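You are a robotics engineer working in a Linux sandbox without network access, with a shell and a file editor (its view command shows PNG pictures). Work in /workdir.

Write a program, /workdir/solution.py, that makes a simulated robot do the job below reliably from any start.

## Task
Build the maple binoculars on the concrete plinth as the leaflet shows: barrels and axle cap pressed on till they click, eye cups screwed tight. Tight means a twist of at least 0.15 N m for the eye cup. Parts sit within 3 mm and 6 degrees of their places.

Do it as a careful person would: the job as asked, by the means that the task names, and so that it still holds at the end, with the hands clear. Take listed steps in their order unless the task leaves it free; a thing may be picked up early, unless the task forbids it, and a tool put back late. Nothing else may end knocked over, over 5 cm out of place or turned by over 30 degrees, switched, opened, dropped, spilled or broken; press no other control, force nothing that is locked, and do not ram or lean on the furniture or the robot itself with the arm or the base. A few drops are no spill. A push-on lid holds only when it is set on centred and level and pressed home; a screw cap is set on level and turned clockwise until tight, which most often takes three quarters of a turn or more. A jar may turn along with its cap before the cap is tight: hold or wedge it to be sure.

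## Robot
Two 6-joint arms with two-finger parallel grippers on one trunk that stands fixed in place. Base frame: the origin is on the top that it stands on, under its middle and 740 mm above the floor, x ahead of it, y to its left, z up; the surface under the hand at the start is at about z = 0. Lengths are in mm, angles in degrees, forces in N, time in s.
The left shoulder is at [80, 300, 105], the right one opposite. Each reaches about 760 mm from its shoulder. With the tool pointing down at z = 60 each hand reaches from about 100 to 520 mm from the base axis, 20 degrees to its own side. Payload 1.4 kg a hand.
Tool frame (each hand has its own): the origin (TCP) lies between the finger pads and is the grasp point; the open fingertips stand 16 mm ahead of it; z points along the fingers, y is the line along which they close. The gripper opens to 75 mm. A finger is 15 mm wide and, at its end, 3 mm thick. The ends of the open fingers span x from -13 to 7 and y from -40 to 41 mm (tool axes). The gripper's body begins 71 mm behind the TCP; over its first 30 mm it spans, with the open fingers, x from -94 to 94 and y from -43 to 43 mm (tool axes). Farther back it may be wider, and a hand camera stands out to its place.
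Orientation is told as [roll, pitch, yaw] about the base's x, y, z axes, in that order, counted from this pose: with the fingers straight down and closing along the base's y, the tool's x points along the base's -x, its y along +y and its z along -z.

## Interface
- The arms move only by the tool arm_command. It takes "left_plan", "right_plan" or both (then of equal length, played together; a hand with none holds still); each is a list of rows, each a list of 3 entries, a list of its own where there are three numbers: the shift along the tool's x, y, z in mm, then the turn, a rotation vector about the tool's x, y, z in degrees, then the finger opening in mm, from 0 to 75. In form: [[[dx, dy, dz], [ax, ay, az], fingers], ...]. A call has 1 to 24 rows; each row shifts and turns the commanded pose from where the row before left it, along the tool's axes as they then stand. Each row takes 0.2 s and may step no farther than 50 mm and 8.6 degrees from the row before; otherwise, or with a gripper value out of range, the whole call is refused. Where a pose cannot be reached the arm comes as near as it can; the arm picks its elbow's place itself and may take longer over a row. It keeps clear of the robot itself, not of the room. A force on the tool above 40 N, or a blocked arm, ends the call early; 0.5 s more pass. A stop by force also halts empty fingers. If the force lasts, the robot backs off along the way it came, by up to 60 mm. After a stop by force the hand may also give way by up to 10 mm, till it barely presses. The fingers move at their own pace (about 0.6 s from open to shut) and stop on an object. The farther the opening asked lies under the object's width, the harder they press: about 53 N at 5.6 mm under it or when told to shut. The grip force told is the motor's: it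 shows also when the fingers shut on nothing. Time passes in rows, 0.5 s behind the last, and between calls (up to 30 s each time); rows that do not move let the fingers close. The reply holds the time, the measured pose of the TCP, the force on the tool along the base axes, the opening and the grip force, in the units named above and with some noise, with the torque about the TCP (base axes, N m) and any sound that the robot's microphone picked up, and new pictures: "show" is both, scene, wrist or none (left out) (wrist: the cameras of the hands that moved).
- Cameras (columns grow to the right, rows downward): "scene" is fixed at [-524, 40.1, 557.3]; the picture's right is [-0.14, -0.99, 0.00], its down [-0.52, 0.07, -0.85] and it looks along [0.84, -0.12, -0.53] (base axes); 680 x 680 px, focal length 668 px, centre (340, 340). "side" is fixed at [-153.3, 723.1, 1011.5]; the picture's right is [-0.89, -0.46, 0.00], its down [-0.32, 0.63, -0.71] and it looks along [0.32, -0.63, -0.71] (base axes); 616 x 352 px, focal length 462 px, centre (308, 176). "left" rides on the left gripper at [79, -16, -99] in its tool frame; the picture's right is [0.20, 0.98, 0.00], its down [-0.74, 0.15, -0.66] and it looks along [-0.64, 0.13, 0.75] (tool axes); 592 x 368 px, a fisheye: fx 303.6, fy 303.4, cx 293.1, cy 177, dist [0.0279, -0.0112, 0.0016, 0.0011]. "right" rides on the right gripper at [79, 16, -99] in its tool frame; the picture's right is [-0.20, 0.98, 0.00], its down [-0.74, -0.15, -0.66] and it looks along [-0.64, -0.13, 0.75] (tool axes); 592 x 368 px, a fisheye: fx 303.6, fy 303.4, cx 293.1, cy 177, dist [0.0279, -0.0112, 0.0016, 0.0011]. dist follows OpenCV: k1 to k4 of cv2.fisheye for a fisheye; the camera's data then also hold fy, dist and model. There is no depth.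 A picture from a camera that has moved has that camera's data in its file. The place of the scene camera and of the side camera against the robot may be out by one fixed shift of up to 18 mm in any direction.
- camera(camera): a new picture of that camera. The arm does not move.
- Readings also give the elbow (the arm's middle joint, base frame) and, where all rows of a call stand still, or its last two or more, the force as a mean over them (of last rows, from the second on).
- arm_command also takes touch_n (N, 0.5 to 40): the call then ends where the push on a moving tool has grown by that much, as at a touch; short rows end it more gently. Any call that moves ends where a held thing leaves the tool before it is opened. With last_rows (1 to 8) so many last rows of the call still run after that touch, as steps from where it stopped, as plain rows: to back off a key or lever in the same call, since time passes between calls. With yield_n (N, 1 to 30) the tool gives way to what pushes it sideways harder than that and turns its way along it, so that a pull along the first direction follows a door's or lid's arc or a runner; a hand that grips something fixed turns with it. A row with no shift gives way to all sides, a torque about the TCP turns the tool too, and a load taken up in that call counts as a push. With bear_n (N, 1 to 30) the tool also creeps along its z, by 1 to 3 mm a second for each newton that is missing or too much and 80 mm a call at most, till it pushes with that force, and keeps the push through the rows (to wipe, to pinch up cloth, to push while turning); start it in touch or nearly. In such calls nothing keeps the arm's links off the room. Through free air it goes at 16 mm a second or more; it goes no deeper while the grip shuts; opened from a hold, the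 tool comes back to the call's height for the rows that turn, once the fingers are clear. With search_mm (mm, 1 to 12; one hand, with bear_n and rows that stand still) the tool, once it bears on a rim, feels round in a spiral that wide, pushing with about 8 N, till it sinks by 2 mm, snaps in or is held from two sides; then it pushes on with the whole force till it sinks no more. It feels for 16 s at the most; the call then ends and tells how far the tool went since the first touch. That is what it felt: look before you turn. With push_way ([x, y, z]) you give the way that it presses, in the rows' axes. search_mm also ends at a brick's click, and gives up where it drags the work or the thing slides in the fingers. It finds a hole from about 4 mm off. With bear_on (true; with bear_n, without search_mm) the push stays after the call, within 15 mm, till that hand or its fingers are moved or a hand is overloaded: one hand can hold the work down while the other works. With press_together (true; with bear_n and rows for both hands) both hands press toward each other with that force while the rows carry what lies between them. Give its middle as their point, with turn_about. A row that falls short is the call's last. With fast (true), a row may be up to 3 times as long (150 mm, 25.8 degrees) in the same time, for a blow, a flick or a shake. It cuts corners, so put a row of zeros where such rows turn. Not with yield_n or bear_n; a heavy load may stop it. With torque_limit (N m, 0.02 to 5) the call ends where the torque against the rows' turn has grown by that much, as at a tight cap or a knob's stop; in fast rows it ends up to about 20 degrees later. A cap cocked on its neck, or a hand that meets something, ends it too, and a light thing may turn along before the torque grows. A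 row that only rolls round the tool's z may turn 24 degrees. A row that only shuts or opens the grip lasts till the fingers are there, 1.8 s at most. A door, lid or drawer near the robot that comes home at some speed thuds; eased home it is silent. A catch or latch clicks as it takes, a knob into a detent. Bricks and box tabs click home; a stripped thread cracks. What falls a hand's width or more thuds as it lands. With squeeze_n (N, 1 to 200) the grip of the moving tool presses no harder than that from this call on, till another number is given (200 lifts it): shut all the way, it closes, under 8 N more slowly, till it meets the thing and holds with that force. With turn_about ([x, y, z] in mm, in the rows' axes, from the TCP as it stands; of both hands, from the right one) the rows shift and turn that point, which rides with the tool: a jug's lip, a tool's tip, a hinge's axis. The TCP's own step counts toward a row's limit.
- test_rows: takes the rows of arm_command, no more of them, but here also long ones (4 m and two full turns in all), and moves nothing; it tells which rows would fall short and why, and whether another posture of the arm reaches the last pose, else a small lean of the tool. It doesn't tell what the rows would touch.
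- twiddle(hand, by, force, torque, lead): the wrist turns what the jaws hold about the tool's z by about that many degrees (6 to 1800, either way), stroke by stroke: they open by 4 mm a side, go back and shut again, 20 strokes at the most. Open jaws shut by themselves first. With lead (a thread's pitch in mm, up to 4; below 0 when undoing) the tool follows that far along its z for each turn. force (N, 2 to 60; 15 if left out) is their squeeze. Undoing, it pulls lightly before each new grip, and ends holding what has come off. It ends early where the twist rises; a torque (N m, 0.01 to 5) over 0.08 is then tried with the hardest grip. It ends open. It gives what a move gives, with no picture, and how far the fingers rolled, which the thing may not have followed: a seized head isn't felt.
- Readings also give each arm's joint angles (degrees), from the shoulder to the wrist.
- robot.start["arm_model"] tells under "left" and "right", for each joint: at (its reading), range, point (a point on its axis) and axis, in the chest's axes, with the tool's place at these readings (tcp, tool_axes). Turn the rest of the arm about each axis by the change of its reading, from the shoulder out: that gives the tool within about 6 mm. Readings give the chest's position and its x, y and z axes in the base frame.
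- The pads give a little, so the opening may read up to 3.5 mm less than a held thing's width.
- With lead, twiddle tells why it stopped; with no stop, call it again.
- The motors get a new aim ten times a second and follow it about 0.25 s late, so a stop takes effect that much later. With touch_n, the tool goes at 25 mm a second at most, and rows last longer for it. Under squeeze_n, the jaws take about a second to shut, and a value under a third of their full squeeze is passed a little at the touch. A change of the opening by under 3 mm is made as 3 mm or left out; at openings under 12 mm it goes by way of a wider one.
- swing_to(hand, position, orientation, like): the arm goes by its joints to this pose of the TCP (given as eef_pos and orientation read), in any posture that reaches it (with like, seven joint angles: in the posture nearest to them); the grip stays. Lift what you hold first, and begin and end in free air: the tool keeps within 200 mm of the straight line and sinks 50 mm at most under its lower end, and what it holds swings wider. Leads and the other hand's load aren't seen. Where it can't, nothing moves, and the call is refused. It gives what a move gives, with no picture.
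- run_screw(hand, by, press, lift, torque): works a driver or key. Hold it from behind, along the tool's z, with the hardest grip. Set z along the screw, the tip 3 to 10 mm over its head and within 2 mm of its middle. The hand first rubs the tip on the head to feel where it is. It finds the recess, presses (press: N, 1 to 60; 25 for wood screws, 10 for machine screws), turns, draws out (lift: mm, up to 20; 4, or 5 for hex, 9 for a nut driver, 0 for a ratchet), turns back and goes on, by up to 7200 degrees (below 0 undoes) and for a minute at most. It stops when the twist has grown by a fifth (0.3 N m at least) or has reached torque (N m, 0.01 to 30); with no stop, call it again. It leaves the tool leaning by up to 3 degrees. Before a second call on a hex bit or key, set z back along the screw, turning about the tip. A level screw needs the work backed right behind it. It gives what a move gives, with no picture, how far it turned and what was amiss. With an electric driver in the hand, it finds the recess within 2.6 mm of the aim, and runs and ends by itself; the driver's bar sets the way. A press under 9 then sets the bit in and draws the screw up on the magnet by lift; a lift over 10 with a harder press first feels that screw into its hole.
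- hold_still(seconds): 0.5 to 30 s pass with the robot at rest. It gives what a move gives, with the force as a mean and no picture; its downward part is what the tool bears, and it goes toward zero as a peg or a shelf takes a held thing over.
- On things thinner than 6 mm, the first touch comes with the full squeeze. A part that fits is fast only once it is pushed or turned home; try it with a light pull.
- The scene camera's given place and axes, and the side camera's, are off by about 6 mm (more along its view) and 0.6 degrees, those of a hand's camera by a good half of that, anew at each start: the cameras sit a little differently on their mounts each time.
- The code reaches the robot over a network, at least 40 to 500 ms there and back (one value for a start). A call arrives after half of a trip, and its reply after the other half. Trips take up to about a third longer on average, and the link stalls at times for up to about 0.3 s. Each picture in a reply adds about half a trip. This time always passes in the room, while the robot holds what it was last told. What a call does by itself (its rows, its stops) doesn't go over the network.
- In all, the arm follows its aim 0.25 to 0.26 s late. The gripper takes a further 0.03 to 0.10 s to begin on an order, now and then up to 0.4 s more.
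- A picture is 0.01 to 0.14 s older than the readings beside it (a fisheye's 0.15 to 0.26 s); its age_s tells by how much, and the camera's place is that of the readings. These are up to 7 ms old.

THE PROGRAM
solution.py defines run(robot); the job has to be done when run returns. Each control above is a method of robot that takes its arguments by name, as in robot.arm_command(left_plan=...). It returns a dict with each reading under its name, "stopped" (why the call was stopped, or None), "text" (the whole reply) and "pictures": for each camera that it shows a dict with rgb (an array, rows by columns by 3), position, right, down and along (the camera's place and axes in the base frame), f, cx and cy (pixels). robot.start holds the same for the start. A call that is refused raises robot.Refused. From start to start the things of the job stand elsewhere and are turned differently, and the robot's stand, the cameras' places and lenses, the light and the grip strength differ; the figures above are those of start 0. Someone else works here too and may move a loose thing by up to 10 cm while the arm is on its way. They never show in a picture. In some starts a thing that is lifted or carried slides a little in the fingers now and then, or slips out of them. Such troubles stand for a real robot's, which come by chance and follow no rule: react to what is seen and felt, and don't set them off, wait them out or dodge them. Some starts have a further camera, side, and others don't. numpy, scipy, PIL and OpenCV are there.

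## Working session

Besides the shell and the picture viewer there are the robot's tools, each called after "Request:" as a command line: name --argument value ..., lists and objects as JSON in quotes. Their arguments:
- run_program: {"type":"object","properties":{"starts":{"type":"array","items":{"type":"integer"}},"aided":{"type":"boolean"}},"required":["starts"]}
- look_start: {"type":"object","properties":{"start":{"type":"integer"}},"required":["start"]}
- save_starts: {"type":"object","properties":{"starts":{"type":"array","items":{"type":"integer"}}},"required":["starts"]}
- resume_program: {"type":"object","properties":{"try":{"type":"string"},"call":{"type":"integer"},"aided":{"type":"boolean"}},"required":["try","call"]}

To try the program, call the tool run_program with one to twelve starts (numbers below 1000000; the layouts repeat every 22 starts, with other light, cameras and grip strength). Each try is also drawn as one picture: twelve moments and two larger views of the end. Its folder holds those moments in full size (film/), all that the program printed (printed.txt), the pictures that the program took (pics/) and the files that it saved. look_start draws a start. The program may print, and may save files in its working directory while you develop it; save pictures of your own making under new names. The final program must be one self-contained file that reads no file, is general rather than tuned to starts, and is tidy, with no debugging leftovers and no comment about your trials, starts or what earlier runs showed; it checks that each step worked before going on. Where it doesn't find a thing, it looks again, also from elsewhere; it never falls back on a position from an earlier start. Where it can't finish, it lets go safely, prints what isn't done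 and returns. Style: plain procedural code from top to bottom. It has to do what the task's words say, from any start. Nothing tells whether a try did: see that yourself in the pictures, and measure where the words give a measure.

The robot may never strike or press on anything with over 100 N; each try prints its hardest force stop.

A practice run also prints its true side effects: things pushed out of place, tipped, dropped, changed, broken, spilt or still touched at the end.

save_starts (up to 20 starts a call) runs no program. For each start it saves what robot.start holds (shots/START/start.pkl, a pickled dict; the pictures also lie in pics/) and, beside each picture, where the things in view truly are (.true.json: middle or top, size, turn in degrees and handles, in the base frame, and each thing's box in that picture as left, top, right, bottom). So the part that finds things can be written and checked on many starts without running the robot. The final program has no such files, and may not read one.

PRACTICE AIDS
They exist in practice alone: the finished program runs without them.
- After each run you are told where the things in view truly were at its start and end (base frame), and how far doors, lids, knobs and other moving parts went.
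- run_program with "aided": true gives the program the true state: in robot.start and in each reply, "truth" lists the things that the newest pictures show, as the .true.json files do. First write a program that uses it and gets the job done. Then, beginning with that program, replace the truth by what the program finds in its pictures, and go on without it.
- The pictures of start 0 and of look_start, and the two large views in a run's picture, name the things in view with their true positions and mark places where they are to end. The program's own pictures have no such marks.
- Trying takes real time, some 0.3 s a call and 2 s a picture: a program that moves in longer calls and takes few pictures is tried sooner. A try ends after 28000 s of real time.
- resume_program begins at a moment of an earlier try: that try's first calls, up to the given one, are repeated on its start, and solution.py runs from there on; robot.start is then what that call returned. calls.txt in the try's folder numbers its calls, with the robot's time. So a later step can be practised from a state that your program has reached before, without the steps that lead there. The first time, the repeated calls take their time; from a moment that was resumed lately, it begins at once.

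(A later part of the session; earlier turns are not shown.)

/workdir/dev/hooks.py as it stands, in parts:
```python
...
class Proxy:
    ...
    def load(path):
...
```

```bash
cd /workdir; grep -v "stops so far" runs/038_start24/log.txt | awk '/^\[960\]    line_up/{f=1} f' | grep -v settle | cut -c1-175 | head -75
```

```text
[960]    line_up -> PECK want [0.07 0.01] got [-0.03 -0.1 ] yaw 0.00 0.00
[961]    dip -> al/ac [1.65 0.32] over-top -1.1 over-seat 7.9 tilt [2.48 2.53] yaw 0.0 F [-1.2, 1.4, -0.9] w 28.8 
[962]    dip -> al/ac [3.19 0.52] over-top -1.2 over-seat 7.8 tilt [2.66 2.53] yaw 0.0 F [-2.2, -0.7, -0.9] w 28.8 
[963]    dip -> al/ac [0.02 0.94] over-top 5.4 over-seat 14.4 tilt [0.29 2.46] yaw 0.0 F [1.4, -1.5, -1.4] w 28.8 
[964]     look r 18 HELD 86% step [-0.16  0.03  0.26 -0.43  0.08  0.43] hou1:87 yok2:70 rin4:61 eye5:97 cup6:86 bri9:100 hou10:96 cup14:92 rin15:82 cap16:93 eye17:89
[968]     look r 18 HELD 90% step [-0.22  0.01  0.45 -0.32  0.11  0.32] hou1:82 yok2:70 rin4:54 eye5:96 cup6:91 bri9:86 hou10:88 cup14:87 rin15:87 cap16:100 eye17:90
[971]     look r 18 HELD 88% step [-0.23  0.    0.39 -0.22  0.12  0.22] hou1:90 yok2:71 eye5:100 cup6:89 bri9:77 hou10:91 cup14:86 rin15:82 cap16:96 eye17:90
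[974]     look r 18 HELD 88% step [-0.22  0.02  0.38 -0.24  0.03  0.24] hou1:84 yok2:76 eye5:100 cup6:89 bri9:71 hou10:91 cup14:84 rin15:85 cap16:93 eye17:92
[974]    line_up -> PECK want [ 1.11 -0.02] got [1.27 0.02] yaw 0.00 0.00
[975]    dip -> al/ac [2.62 0.19] over-top -1.1 over-seat 7.9 tilt [2.72 2.8 ] yaw 0.0 F [-4.0, 1.3, -2.1] w 28.8 
[976]    dip -> al/ac [5.24 1.3 ] over-top -1.3 over-seat 7.7 tilt [2.99 2.73] yaw 0.0 F [-2.3, 0.0, -1.2] w 28.8 
[977]    dip -> al/ac [1.95 0.74] over-top 5.5 over-seat 14.5 tilt [0.76 2.65] yaw 0.0 F [0.4, -1.6, -2.1] w 28.8 
[978]     look r 18 HELD 87% step [-0.21  0.01  0.37 -0.32  0.18  0.31] hou1:83 yok2:74 eye5:97 cup6:88 hou10:81 cup14:94 rin15:88 cap16:95 eye17:89
[982]     look r 18 HELD 87% step [-0.23 -0.02  0.38 -0.06 -0.14  0.05] hou1:84 yok2:73 rin4:67 eye5:97 cup6:88 bri9:84 hou10:90 cup14:86 rin15:92 cap16:99 eye17:91
[985]     look r 18 HELD 88% step [-0.09  0.07  0.14 -0.46  0.26  0.46] hou1:82 yok2:78 eye5:97 cup6:89 bri9:87 hou10:86 cup14:88 rin15:89 cap16:96 eye17:94
[988]     look r 18 HELD 88% step [-0.13  0.05  0.21 -0.35  0.15  0.35] hou1:79 yok2:75 rin4:58 eye5:97 cup6:88 bri9:87 hou10:90 cup14:90 rin15:91 cap16:87 eye17:92
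[991]     look r 18 HELD 83% step [-0.04  0.08  0.02 -0.5   0.3   0.5 ] hou1:81 yok2:73 eye5:97 cup6:83 bri9:90 hou10:86 cup14:82 rin15:88 cap16:93 eye17:90
[994]     look r 18 HELD 87% step [-0.19  0.04  0.29 -0.34 -0.05  0.34] hou1:83 yok2:74 eye5:97 cup6:88 bri9:77 hou10:90 cup14:89 rin15:86 cap16:96 eye17:90
[994]    line_up -> PECK want [ 2.31 -0.11] got [2.46 0.11] yaw 0.00 0.00
[995]    dip -> al/ac [5.01 0.56] over-top -0.6 over-seat 8.3 tilt [3.29 1.74] yaw 0.0 F [-1.3, 1.5, -0.8] w 28.8 
[996]    dip -> al/ac [6.09 0.93] over-top -1.0 over-seat 7.9 tilt [3.48 1.75] yaw 0.0 F [-3.9, -0.7, -1.5] w 28.8 
[997]    dip -> al/ac [3.16 1.23] over-top 5.1 over-seat 14.0 tilt [1.45 1.49] yaw 0.0 F [1.4, -1.3, -0.4] w 28.8 
[998]     look r 18 HELD 85% step [-0.19  0.06  0.29 -0.39  0.23  0.38] hou1:88 yok2:73 eye5:97 cup6:86 bri9:83 hou10:90 cup14:87 rin15:77 cap16:97 eye17:95
[1002]     look r 18 HELD 87% step [-0.26 -0.    0.43 -0.25  0.    0.25] hou1:82 yok2:78 eye5:97 cup6:88 bri9:84 hou10:93 cup14:87 rin15:88 cap16:93 eye17:94
[1005]     look r 18 HELD 85% step [-0.28 -0.04  0.44 -0.12 -0.03  0.12] hou1:79 yok2:79 eye5:100 cup6:85 bri9:89 hou10:91 cup14:86 rin15:93 cap16:94 eye17:93
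[1008]     look r 18 HELD 87% step [-0.27 -0.01  0.44 -0.08 -0.13  0.08] hou1:79 yok2:76 eye5:97 cup6:88 bri9:86 hou10:90 cup14:91 rin15:91 cap16:96 eye17:92
[1011]     look r 18 HELD 84% step [-0.3  -0.01  0.48 -0.02 -0.1   0.01] hou1:86 yok2:74 eye5:97 cup6:84 bri9:82 hou10:93 cup14:92 rin15:87 cap16:90 eye17:92
[1014]     look r 18 HELD 89% step [-0.27 -0.01  0.42 -0.13 -0.09  0.12] hou1:76 yok2:79 rin4:58 eye5:97 cup6:89 bri9:87 hou10:93 cup14:93 rin15:86 cap16:93 eye17:92
[1018]     look r 18 HELD 87% step [-0.31 -0.02  0.51 -0.03 -0.15  0.03] hou1:81 yok2:76 eye5:97 cup6:87 bri9:79 hou10:94 cup14:95 rin15:91 cap16:97 eye17:92
[1018]    line_up -> PECK want [ 0.93 -0.42] got [ 0.84 -0.5 ] yaw 0.00 0.00
[1019]    dip -> al/ac [2.48 0.4 ] over-top -1.2 over-seat 7.6 tilt [3.83 2.98] yaw 0.0 F [-1.1, -1.3, -1.5] w 28.5 
[1020]    dip -> al/ac [4.11 0.93] over-top -1.6 over-seat 7.2 tilt [4.12 2.82] yaw 0.0 F [-1.7, -0.5, 0.8] w 28.5 
[1021]    dip -> al/ac [0.45 0.31] over-top 6.1 over-seat 14.9 tilt [1.58 2.66] yaw 0.0 F [1.4, -1.5, -2.4] w 28.5 
[1022]     look r 18 HELD 86% step [-0.37 -0.03  0.61 -0.1  -0.13  0.09] hou1:81 yok2:75 eye5:100 cup6:87 bri9:80 hou10:93 cup14:90 rin15:97 cap16:96 eye17:88
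[1025]     look r 18 HELD 88% step [-0.1   0.01  0.18 -0.11  0.13  0.11] hou1:79 yok2:75 eye5:97 cup6:88 bri9:72 hou10:91 cup14:91 rin15:87 cap16:96 eye17:90
[1029]     look r 18 HELD 86% step [-0.2  -0.01  0.33 -0.15  0.01  0.15] hou1:85 yok2:74 eye5:97 cup6:86 bri9:74 hou10:91 cup14:93 rin15:97 cap16:97 eye17:91
[1032]     look r 18 HELD 88% step [-0.25  0.    0.46 -0.13 -0.05  0.12] hou1:82 yok2:74 eye5:100 cup6:89 bri9:84 hou10:86 cup14:86 rin15:86 cap16:94 eye17:89
[1035]     look r 18 HELD 85% step [-0.23 -0.    0.39 -0.03 -0.18  0.03] hou1:86 yok2:74 eye5:97 cup6:86 bri9:78 hou10:95 cup14:87 rin15:81 cap16:99 eye17:100
[1038]     look r 18 HELD 89% step [-0.28 -0.04  0.42 -0.02 -0.33  0.02] hou1:88 yok2:75 rin4:58 eye5:93 cup6:89 bri9:88 hou10:83 cup14:87 rin15:85 cap16:89 eye17:96
[1038]    line_up -> PECK want [ 2.05 -0.6 ] got [ 2.09 -0.58] yaw 0.00 0.00
[1039]    dip -> al/ac [ 3.73 -0.68] over-top -2.2 over-seat 6.7 tilt [4.55 2.68] yaw 0.0 F [-0.9, -0.3, -0.8] w 28.5 
[1039]   engage -> al/ac [ 3.73 -0.68] over-top -2.2 over-seat 6.7 tilt [4.55 2.68] yaw 0.0 F [-0.9, -0.3, -0.8] w 28.5
   !! #1040  heard: thud
[1042]    look r 18  hou1:84 yok2:71 rin4:50 eye5:100 cup14:98 rin15:88 cap16:89 eye17:96
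[1042]   find_on_guides -> 0.46 [0.  0.  3.7 0. ]
[1042]  screw_tight 
[1042]   best_stroke -> right tilt 35 yaws [415 345] cost 18.3
[1045]   look r 18  hou1:85 yok2:67 rin4:58 eye5:93 hou10:100 cup14:89 rin15:89 cap16:87 eye17:93
[1047]   look r 18  hou1:81 yok2:81 rin4:75 eye5:95 bri9:79 hou10:91 cup14:97 rin15:94 cap16:100 eye17:90
[1049]   look r 18  hou1:80 yok2:83 rin4:63 eye5:95 bri9:98 hou10:89 cup14:98 rin15:100 cap16:92 eye17:92
[1056] PRINT Trying again: the grip on the eye cup has failed.
[1057] carry_out === 16 eye cup cpu 69 real 3252
[1057]  screw_tight 
[1057]   best_stroke -> right tilt 35 yaws [415 345] cost 18.3
[1059]   look r 18  hou1:82 yok2:78 rin4:64 eye5:86 hou10:100 cup14:89 rin15:94 cap16:95 eye17:96
[1061]   look r 18  hou1:85 yok2:83 rin4:60 eye5:92 bri9:93 hou10:91 cup14:93 rin15:100 cap16:92 eye17:92
[1063]   look r 18  hou1:83 yok2:80 rin4:66 eye5:97 bri9:100 hou10:87 cup14:97 rin15:100 cap16:96 eye17:94
[1066] PRINT Trying again: the grip on the eye cup has failed.
[1068] carry_out === 16 eye cup cpu 70 real 3269
[1068]  screw_tight 
[1068]   best_stroke -> right tilt 35 yaws [415 345] cost 18.3
[1070]   look r 18  hou1:86 yok2:73 rin4:62 eye5:98 hou10:100 cup14:92 rin15:95 cap16:97 eye17:89
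[1072]   look r 18  hou1:87 yok2:81 rin4:68 eye5:92 bri9:79 hou10:91 cup14:92 rin15:90 cap16:100 eye17:90
[1074]   look r 18  hou1:89 yok2:79 rin4:57 eye5:93 bri9:100 hou10:88 cup14:97 rin15:97 cap16:94 eye17:85
[1082] PRINT Trying again: the grip on the eye cup has failed.
[1083] carry_out === 16 eye cup cpu 71 real 3287
[1083]  screw_tight 
[1083]   best_stroke -> right tilt 35 yaws [415 345] cost 18.3
[1085]   look r 18  hou1:82 yok2:77 rin4:57 eye5:94 hou10:100 cup14:90 rin15:96 cap16:92 eye17:96
[1087]   look r 18  hou1:83 yok2:80 rin4:74 eye5:97 bri9:100 hou10:91 cup14:95 rin15:97 cap16:96 eye17:92
[1089]   look r 18  hou1:85 yok2:86 rin4:73 eye5:92 bri9:98 hou10:88 cup14:97 rin15:95 cap16:89 eye17:96
[1093] PRINT Trying again: the grip on the eye cup has failed.
[1094] carry_out === 16 eye cup cpu 71 real 3302
[1094]  screw_tight 
[1094]   best_stroke -> right tilt 35 yaws [415 345] cost 18.3
```

```bash
cd /workdir; cat /tmp/pk2.py | head -50; python3 - <<'EOF'
import pickle,numpy as np
np.set_printoptions(precision=2,suppress=True)
for n in (937,941,960,964,974,994,1018,1038,1042):
    d=pickle.load(open('/workdir/runs/038_start24/ov/%04d.pkl'%n,'rb'))
    t=d['truth']
    if n==937: print(type(t),str(t)[:900])
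    L=t if isinstance(t,list) else sum(t.values(),[])
    print(n,[(x['name'][:9],x.get('centre') or x.get('middle')) for x in L if x['name'] in('eye cup','short eyepiece','dioptre ring')])
EOF
```

```text
import re,glob,sys,collections
rows=[]
for f in sorted(glob.glob('/workdir/runs/%s*/log.txt'%sys.argv[1])):
    cur=None
    for l in open(f):
        m=re.search(r'^\[(\d+)\]\s+pick (\w+) ([a-z ]+)\d+ at \[(.*?)\] slant (\d+) w (\d+) cost ([\d.]+) tilt (-?\d+)',l)
        if m: pk=m
        m=re.search(r'^\[(\d+)\]\s+engage ([a-z ]+)$',l)
        if m: cur=dict(run=f.split('/')[-2][-2:],name=m[2].strip(),tilt=int(pk[8]),cost=float(pk[7]),n0=int(m[1]),pecks=0,slid=0,end=None,ok=0);rows.append(cur)
        if cur and not cur['end']:
            if 'PECK' in l: cur['pecks']+=1
            if 'SLID' in l: cur['slid']+=1
            if 'engage ->' in l or 'PRINT' in l: cur['end']=int(l[1:l.index(']')]);cur['ok']='engage ->' in l
by=collections.defaultdict(list)
for r in rows: by[r['name']].append(r)
for k,v in by.items():
    print(k,' | '.join('t%d c%.0f:%d%s%s(%d)'%(r['tilt'],r['cost'],r['pecks'],'s'*r['slid'],'' if r['ok'] else 'X',(r['end'] or r['n0'])-r['n0']) for r in sorted(v,key=lambda r:r['tilt'])))
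<class 'list'> [{'name': 'concrete plinth', 'centre': [259.0, -258.0, 16.0], 'size': [190.0, 91.0, 32.0], 'yaw': 140.0, 'tilt': 0, 'foot_top_z': [0.0, 32.0]}, {'name': 'axle bridge', 'centre': [260.0, -258.0, 138.0], 'size': [146.0, 41.0, 74.0], 'yaw': 138.0, 'tilt': 1, 'foot_top_z': [100.0, 176.0]}, {'name': 'eyepiece yoke', 'centre': [260.0, -259.0, 148.0], 'size': [94.0, 30.0, 11.0], 'yaw': 138.0, 'tilt': 1, 'foot_top_z': [142.0, 154.0]}, {'name': 'lens hood', 'centre': [298.0, -293.0, 39.0], 'size': [56.0, 56.0, 33.0], 'yaw': -141.0, 'tilt': 0, 'foot_top_z': [22.0, 55.0]}, {'name': 'objective lens', 'centre': [298.0, -293.0, 56.0], 'size': [41.0, 41.0, 15.0], 'yaw': -28.0, 'tilt': 0, 'foot_top_z': [48.0, 63.0]}, {'name': 'prism housing', 'centre': [294.0, -289.0, 149.0], 'size': [60.0, 48.0, 78.0], 'yaw': -45.0, 'tilt': 1, 'foot_top_z': [110.0, 189.0]}, {'name': 'lens hood', 'centre': [219.0, -224.
937 [('short eye', [237.0, -238.0, 173.0]), ('dioptre r', [237.0, -238.0, 160.0]), ('eye cup', [239.0, -237.0, 213.0])]
941 [('short eye', [237.0, -238.0, 173.0]), ('dioptre r', [237.0, -238.0, 160.0]), ('eye cup', [239.0, -236.0, 204.0])]
960 [('short eye', [237.0, -238.0, 173.0]), ('dioptre r', [237.0, -238.0, 160.0]), ('eye cup', [237.0, -237.0, 203.0])]
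964 [('short eye', [237.0, -237.0, 173.0]), ('dioptre r', [237.0, -237.0, 160.0]), ('eye cup', [239.0, -236.0, 203.0])]
974 [('short eye', [237.0, -237.0, 173.0]), ('dioptre r', [237.0, -237.0, 160.0]), ('eye cup', [238.0, -236.0, 202.0])]
994 [('short eye', [238.0, -237.0, 173.0]), ('dioptre r', [237.0, -237.0, 160.0]), ('eye cup', [239.0, -236.0, 202.0])]
1018 [('short eye', [238.0, -237.0, 173.0]), ('dioptre r', [238.0, -237.0, 160.0]), ('eye cup', [239.0, -237.0, 201.0])]
1038 [('short eye', [238.0, -237.0, 173.0]), ('dioptre r', [238.0, -237.0, 160.0]), ('eye cup', [240.0, -237.0, 201.0])]
1042 [('short eye', [238.0, -237.0, 173.0]), ('dioptre r', [238.0, -237.0, 160.0]), ('eye cup', [436.0, -179.0, 13.0])]
```

```bash
cd /workdir; python3 /tmp/pk2.py 038; for s in 22 29 30 33 35 36 38 24 26 34 28 41; do echo "== $s"; awk '/engage eye cup/{f=1} f&&/PECK|dip ->|find_on/{print} /find_on_guides/{f=0}' runs/038_start$s/log.txt | sed 's/ yaw.*//; s/line_up -> //; s/over-seat [0-9.]* //' | cut -c1-100 | head -9; done
```

```text
lens hood t10 c6:1(5) | t17 c6:1(5) | t17 c6:1(7) | t17 c7:1(8) | t17 c7:1(10) | t17 c6:1(9) | t17 c7:1(10) | t17 c7:1(15) | t17 c6:1(7) | t17 c6:1(9) | t17 c6:1(14) | t17 c6:1(5) | t17 c6:1(15) | t17 c6:1(4) | t17 c6:1(15) | t17 c6:1s(15) | t17 c6:1(9) | t25 c7:1(8) | t25 c7:1(4) | t25 c6:2s(43) | t25 c7:1(21) | t25 c6:1(30) | t35 c8:1(10) | t40 c8:1(5)
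lens t-12 c8:1(9) | t0 c7:1(8) | t17 c6:1(7) | t17 c7:1(11) | t17 c6:1(8) | t17 c6:1(2) | t17 c6:1(8) | t17 c6:1(5) | t17 c6:1(15) | t17 c6:1(8) | t17 c5:1(15) | t17 c5:1(5) | t17 c6:1(5) | t17 c6:1(5) | t17 c6:1(4) | t17 c6:1(3) | t17 c6:1(8) | t17 c6:1(12) | t25 c6:1(8) | t25 c6:1(10) | t35 c7:1(7) | t35 c7:1(7) | t40 c9:1(5) | t40 c9:1(7)
barrel t10 c6:1(12) | t17 c4:1(15) | t17 c3:1(12) | t17 c3:1(17) | t17 c4:1(13) | t17 c3:1(15) | t17 c3:1(12) | t17 c3:1(9) | t17 c3:1(26) | t17 c4:1(15) | t17 c2:1(19) | t17 c2:1(13) | t17 c3:1(12) | t17 c3:1(17) | t17 c3:1(20) | t17 c3:1(9) | t17 c3:1(23) | t17 c3:1(19) | t17 c2:1(23) | t17 c3:1(19) | t25 c3:1(13) | t25 c3:1(9) | t25 c3:1(15) | t25 c3:1(13)
bridge t17 c4:1(15) | t17 c5:1(8) | t17 c5:1(5) | t17 c4:1(12) | t17 c5:1(9) | t17 c5:1(15) | t17 c4:1(3) | t17 c4:1(7) | t17 c4:1(13) | t17 c5:1(10) | t17 c4:1(7) | t17 c4:1(10) | t17 c4:1(2) | t25 c5:1(22) | t25 c4:1(15) | t25 c8:1(9) | t44 c10:1(11)
prism housing t10 c5:1(7) | t10 c5:1(30) | t10 c7:1(8) | t10 c7:1(14) | t10 c6:1(4) | t10 c6:1(11) | t10 c6:1(6) | t17 c5:1(9) | t17 c4:1(12) | t17 c5:1(2) | t17 c5:1(3) | t17 c4:1(12) | t17 c5:1(5) | t17 c5:1(8) | t17 c5:1(6) | t17 c4:1(5) | t17 c7:1(8) | t25 c10:1(15) | t25 c5:1(7) | t25 c8:1(4) | t25 c5:1(8) | t35 c10:1(6) | t35 c5:1(8) | t35 c7:2(28)
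yoke t25 c17:1(18) | t25 c6:1(4) | t25 c7:1(25) | t25 c6:1(8) | t35 c10:1(28) | t35 c8:1(10) | t35 c7:2(18) | t35 c9:1(21) | t35 c12:1(18) | t35 c7:1(29) | t35 c14:1(12) | t40 c11:2(24)
focus ring t25 c8:6(78) | t25 c7:1(19) | t25 c8:1(7) | t25 c7:1(6) | t25 c7:1(9) | t25 c7:1(10) | t25 c7:1(7) | t25 c7:1(7) | t25 c7:1(15) | t25 c7:1(9) | t25 c7:1(7) | t35 c8:1(5) | t44 c9:1(14)
dioptre ring t25 c8:1(7) | t25 c7:1(8) | t25 c8:1(7) | t25 c7:1(10) | t25 c7:1(8) | t25 c7:1(27) | t25 c7:1(11) | t25 c7:1(11) | t35 c9:1(10) | t35 c7:1(7) | t40 c8:1(12) | t44 c9:1(5)
axle cap t25 c6:1(18) | t25 c8:1(11) | t25 c7:1(7) | t25 c7:1(9) | t25 c8:1(9) | t25 c7:1(13) | t25 c7:1(26) | t25 c7:1(7) | t25 c7:1(17) | t35 c8:1(11) | t35 c8:1(10) | t40 c8:1(7)
long eyepiece t25 c7:1(7) | t25 c6:1(4) | t25 c6:1(15) | t25 c7:1(17) | t25 c6:1(7) | t25 c6:1(9) | t35 c7:1(8) | t35 c7:1(6) | t35 c6:1(8) | t35 c6:1(8) | t35 c8:1(7) | t40 c7:2(20)
short eyepiece t25 c7:1(15) | t25 c7:1(5) | t25 c6:1(4) | t25 c7:1(9) | t25 c6:1(8) | t25 c6:1(12) | t25 c6:1(4) | t25 c8:1(14) | t25 c6:1(18) | t35 c8:1(21) | t35 c8:1(13) | t40 c8:1(5)
eye cup t25 c5:1(8) | t25 c9:1(10) | t25 c5:1(5) | t25 c5:1(15) | t25 c5:2(20) | t25 c5:1(6) | t25 c5:1(10) | t25 c5:1(15) | t25 c5:1(11) | t25 c6:1(4) | t25 c5:1(15) | t25 c5:1(17) | t25 c4:1(9) | t25 c5:1(5) | t25 c5:1(11) | t25 c5:1(14) | t35 c6:1(13) | t35 c5:1(4) | t35 c6:1(13) | t35 c5:1(8) | t40 c7:1(16) | t44 c7:5(99) | t44 c8:3(42) | t49 c8:1(15)
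== 22
[917]    PECK want [-0.16  0.05] got [-0.31 -0.05]
[918]    dip -> al/ac [ 2.  -0.1] over-top -5.0 tilt [ 2.49 -1.1 ]
[921]   find_on_guides -> 0.82 [-0.1  -0.13  3.35  0.  ]
[1083]    PECK want [-0.05 -0.03] got [ 0.2  -0.07]
[1084]    dip -> al/ac [ 1.89 -0.27] over-top -5.3 tilt [ 1.63 -0.15]
[1088]   find_on_guides -> 0.83 [-0.57  0.9   3.22  0.  ]
== 29
[836]    PECK want [0.05 0.  ] got [0.3  0.05]
[837]    dip -> al/ac [ 1.59 -0.42] over-top -3.1 tilt [1.73 0.04]
[840]   find_on_guides -> 0.90 [0.46 0.09 3.27 0.  ]
[982]    PECK want [-0.02 -0.01] got [-0.1   0.07]
[983]    dip -> al/ac [ 0.47 -0.02] over-top -0.9 tilt [1.4  0.18]
[984]    dip -> al/ac [ 0.89 -0.17] over-top -2.7 tilt [1.58 0.12]
[988]   find_on_guides -> 0.89 [0.21 0.05 3.86 0.  ]
== 30
[760]    PECK want [-0.09  0.01] got [-0.19  0.04]
[761]    dip -> al/ac [1.39 1.34] over-top -4.3 tilt [1.76 0.53]
[764]   find_on_guides -> 0.90 [-0.03  0.03  3.17  0.  ]
[917]    PECK want [0.08 0.02] got [-0.13  0.06]
[918]    dip -> al/ac [ 1.33 -0.09] over-top -4.4 tilt [ 2.48 -0.21]
[921]   find_on_guides -> 0.83 [0.28 0.15 3.39 0.  ]
== 33
[789]    PECK want [0.05 0.03] got [-0.1   0.13]
[790]    dip -> al/ac [ 2.42 -0.45] over-top -4.4 tilt [2.05 0.38]
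[793]   find_on_guides -> 0.90 [0.32 0.13 2.75 0.  ]
[951]    PECK want [-0.06 -0.  ] got [-0.04  0.04]
[952]    dip -> al/ac [ 0.95 -0.26] over-top -4.2 tilt [1.85 0.74]
[956]   find_on_guides -> 0.75 [ 0.   -0.17  2.99  0.  ]
== 35
[722]    PECK want [-0.07  0.03] got [-0.25 -0.05]
[723]    dip -> al/ac [1.94 0.  ] over-top -4.7 tilt [ 3.2  -1.56]
[726]   find_on_guides -> 0.88 [-0.06 -0.55  3.2   0.  ]
[877]    PECK want [0.07 0.01] got [-0.15 -0.02]
[878]    dip -> al/ac [1.69 0.54] over-top -4.3 tilt [ 1.9  -0.04]
[881]   find_on_guides -> 0.85 [ 0.12 -0.    3.38  0.  ]
== 36
[704]    PECK want [-0.09  0.02] got [0.03 0.06]
[705]    dip -> al/ac [1.58 0.8 ] over-top -4.7 tilt [1.96 0.6 ]
[708]   find_on_guides -> 0.79 [0.02 0.17 3.38 0.  ]
[861]    PECK want [-0.07 -0.01] got [-0.21  0.01]
[862]    dip -> al/ac [0.62 0.44] over-top -4.5 tilt [1.64 0.47]
[866]   find_on_guides -> 0.86 [-0.14 -0.65  3.35  0.  ]
== 38
[762]    PECK want [ 0.15 -0.07] got [ 0.25 -0.23]
[763]    dip -> al/ac [2.56 0.25] over-top -4.9 tilt [3.6  0.85]
[766]   find_on_guides -> 0.88 [0.07 0.48 3.48 0.  ]
[971]    PECK want [ 0.05 -0.03] got [ 0.33 -0.02]
[972]    dip -> al/ac [ 0.54 -0.02] over-top -1.5 tilt [0.64 0.38]
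[973]    dip -> al/ac [0.95 0.17] over-top -4.0 tilt [0.94 0.47]
[976]   find_on_guides -> 0.95 [-0.18  0.1   3.71  0.  ]
== 24
[776]    PECK want [0.04 0.07] got [0.13 0.16]
[777]    dip -> al/ac [ 2.17 -0.22] over-top -3.3 tilt [2.44 0.96]
[781]   find_on_guides -> 0.86 [-0.27 -0.09  3.53  0.  ]
[960]    PECK want [0.07 0.01] got [-0.03 -0.1 ]
[961]    dip -> al/ac [1.65 0.32] over-top -1.1 tilt [2.48 2.53]
[962]    dip -> al/ac [3.19 0.52] over-top -1.2 tilt [2.66 2.53]
[963]    dip -> al/ac [0.02 0.94] over-top 5.4 tilt [0.29 2.46]
[974]    PECK want [ 1.11 -0.02] got [1.27 0.02]
[975]    dip -> al/ac [2.62 0.19] over-top -1.1 tilt [2.72 2.8 ]
== 26
[728]    PECK want [-0.05  0.  ] got [ 0.05 -0.03]
[729]    dip -> al/ac [ 1.73 -0.26] over-top -5.2 tilt [2.08 0.32]
[732]   find_on_guides -> 0.73 [0.49 0.42 2.62 0.  ]
[877]    PECK want [-0.14 -0.  ] got [-0.16  0.13]
[878]    dip -> al/ac [0.75 0.36] over-top 0.0 tilt [ 0.98 -0.28]
[879]    dip -> al/ac [0.85 0.36] over-top -0.6 tilt [ 1.08 -0.27]
[880]    dip -> al/ac [-0.53 -0.7 ] over-top 7.0 tilt [-0.27 -0.52]
[885]    PECK want [ 0.88 -0.09] got [ 1.06 -0.18]
[886]    dip -> al/ac [ 1.98 -0.23] over-top -0.0 tilt [0.89 0.14]
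== 34
[777]    PECK want [ 0.04 -0.01] got [0.1  0.18]
[778]    dip -> al/ac [1.  0.3] over-top -4.8 tilt [1.9  0.66]
[781]   find_on_guides -> 0.77 [0.23 0.14 3.03 0.  ]
[935]    PECK want [-0.11 -0.04] got [-0.08  0.16]
[936]    dip -> al/ac [ 0.55 -0.05] over-top -3.8 tilt [1.51 0.93]
[939]   find_on_guides -> 0.86 [0.16 0.01 3.55 0.  ]
== 28
[663]    PECK want [-0.08 -0.04] got [-0.22 -0.03]
[664]    dip -> al/ac [1.14 0.39] over-top -4.6 tilt [2.04 1.07]
[667]   find_on_guides -> 0.85 [0.32 0.33 3.2  0.  ]
[818]    PECK want [-0.06  0.01] got [0.04 0.09]
[819]    dip -> al/ac [0.41 1.  ] over-top 0.1 tilt [0.86 0.73]
[820]    dip -> al/ac [-0.51  0.4 ] over-top 5.5 tilt [-0.    0.37]
[831]    PECK want [-0.86 -0.1 ] got [-1.04 -0.19]
[832]    dip -> al/ac [0.53 0.58] over-top -4.0 tilt [1.8  1.19]
[835]   find_on_guides -> 0.91 [-0.15 -0.47  2.73  0.  ]
== 41
[762]    PECK want [0.02 0.01] got [-0.07  0.09]
[763]    dip -> al/ac [2.44 0.39] over-top -4.8 tilt [1.95 0.65]
[767]   find_on_guides -> 0.71 [-0.04 -0.04  3.83  0.  ]
[921]    PECK want [-0.07  0.06] got [0.18 0.21]
[922]    dip -> al/ac [1.81 0.07] over-top -4.7 tilt [1.59 0.12]
[926]   find_on_guides -> 0.91 [ 0.07 -0.21  2.96  0.  ]
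```

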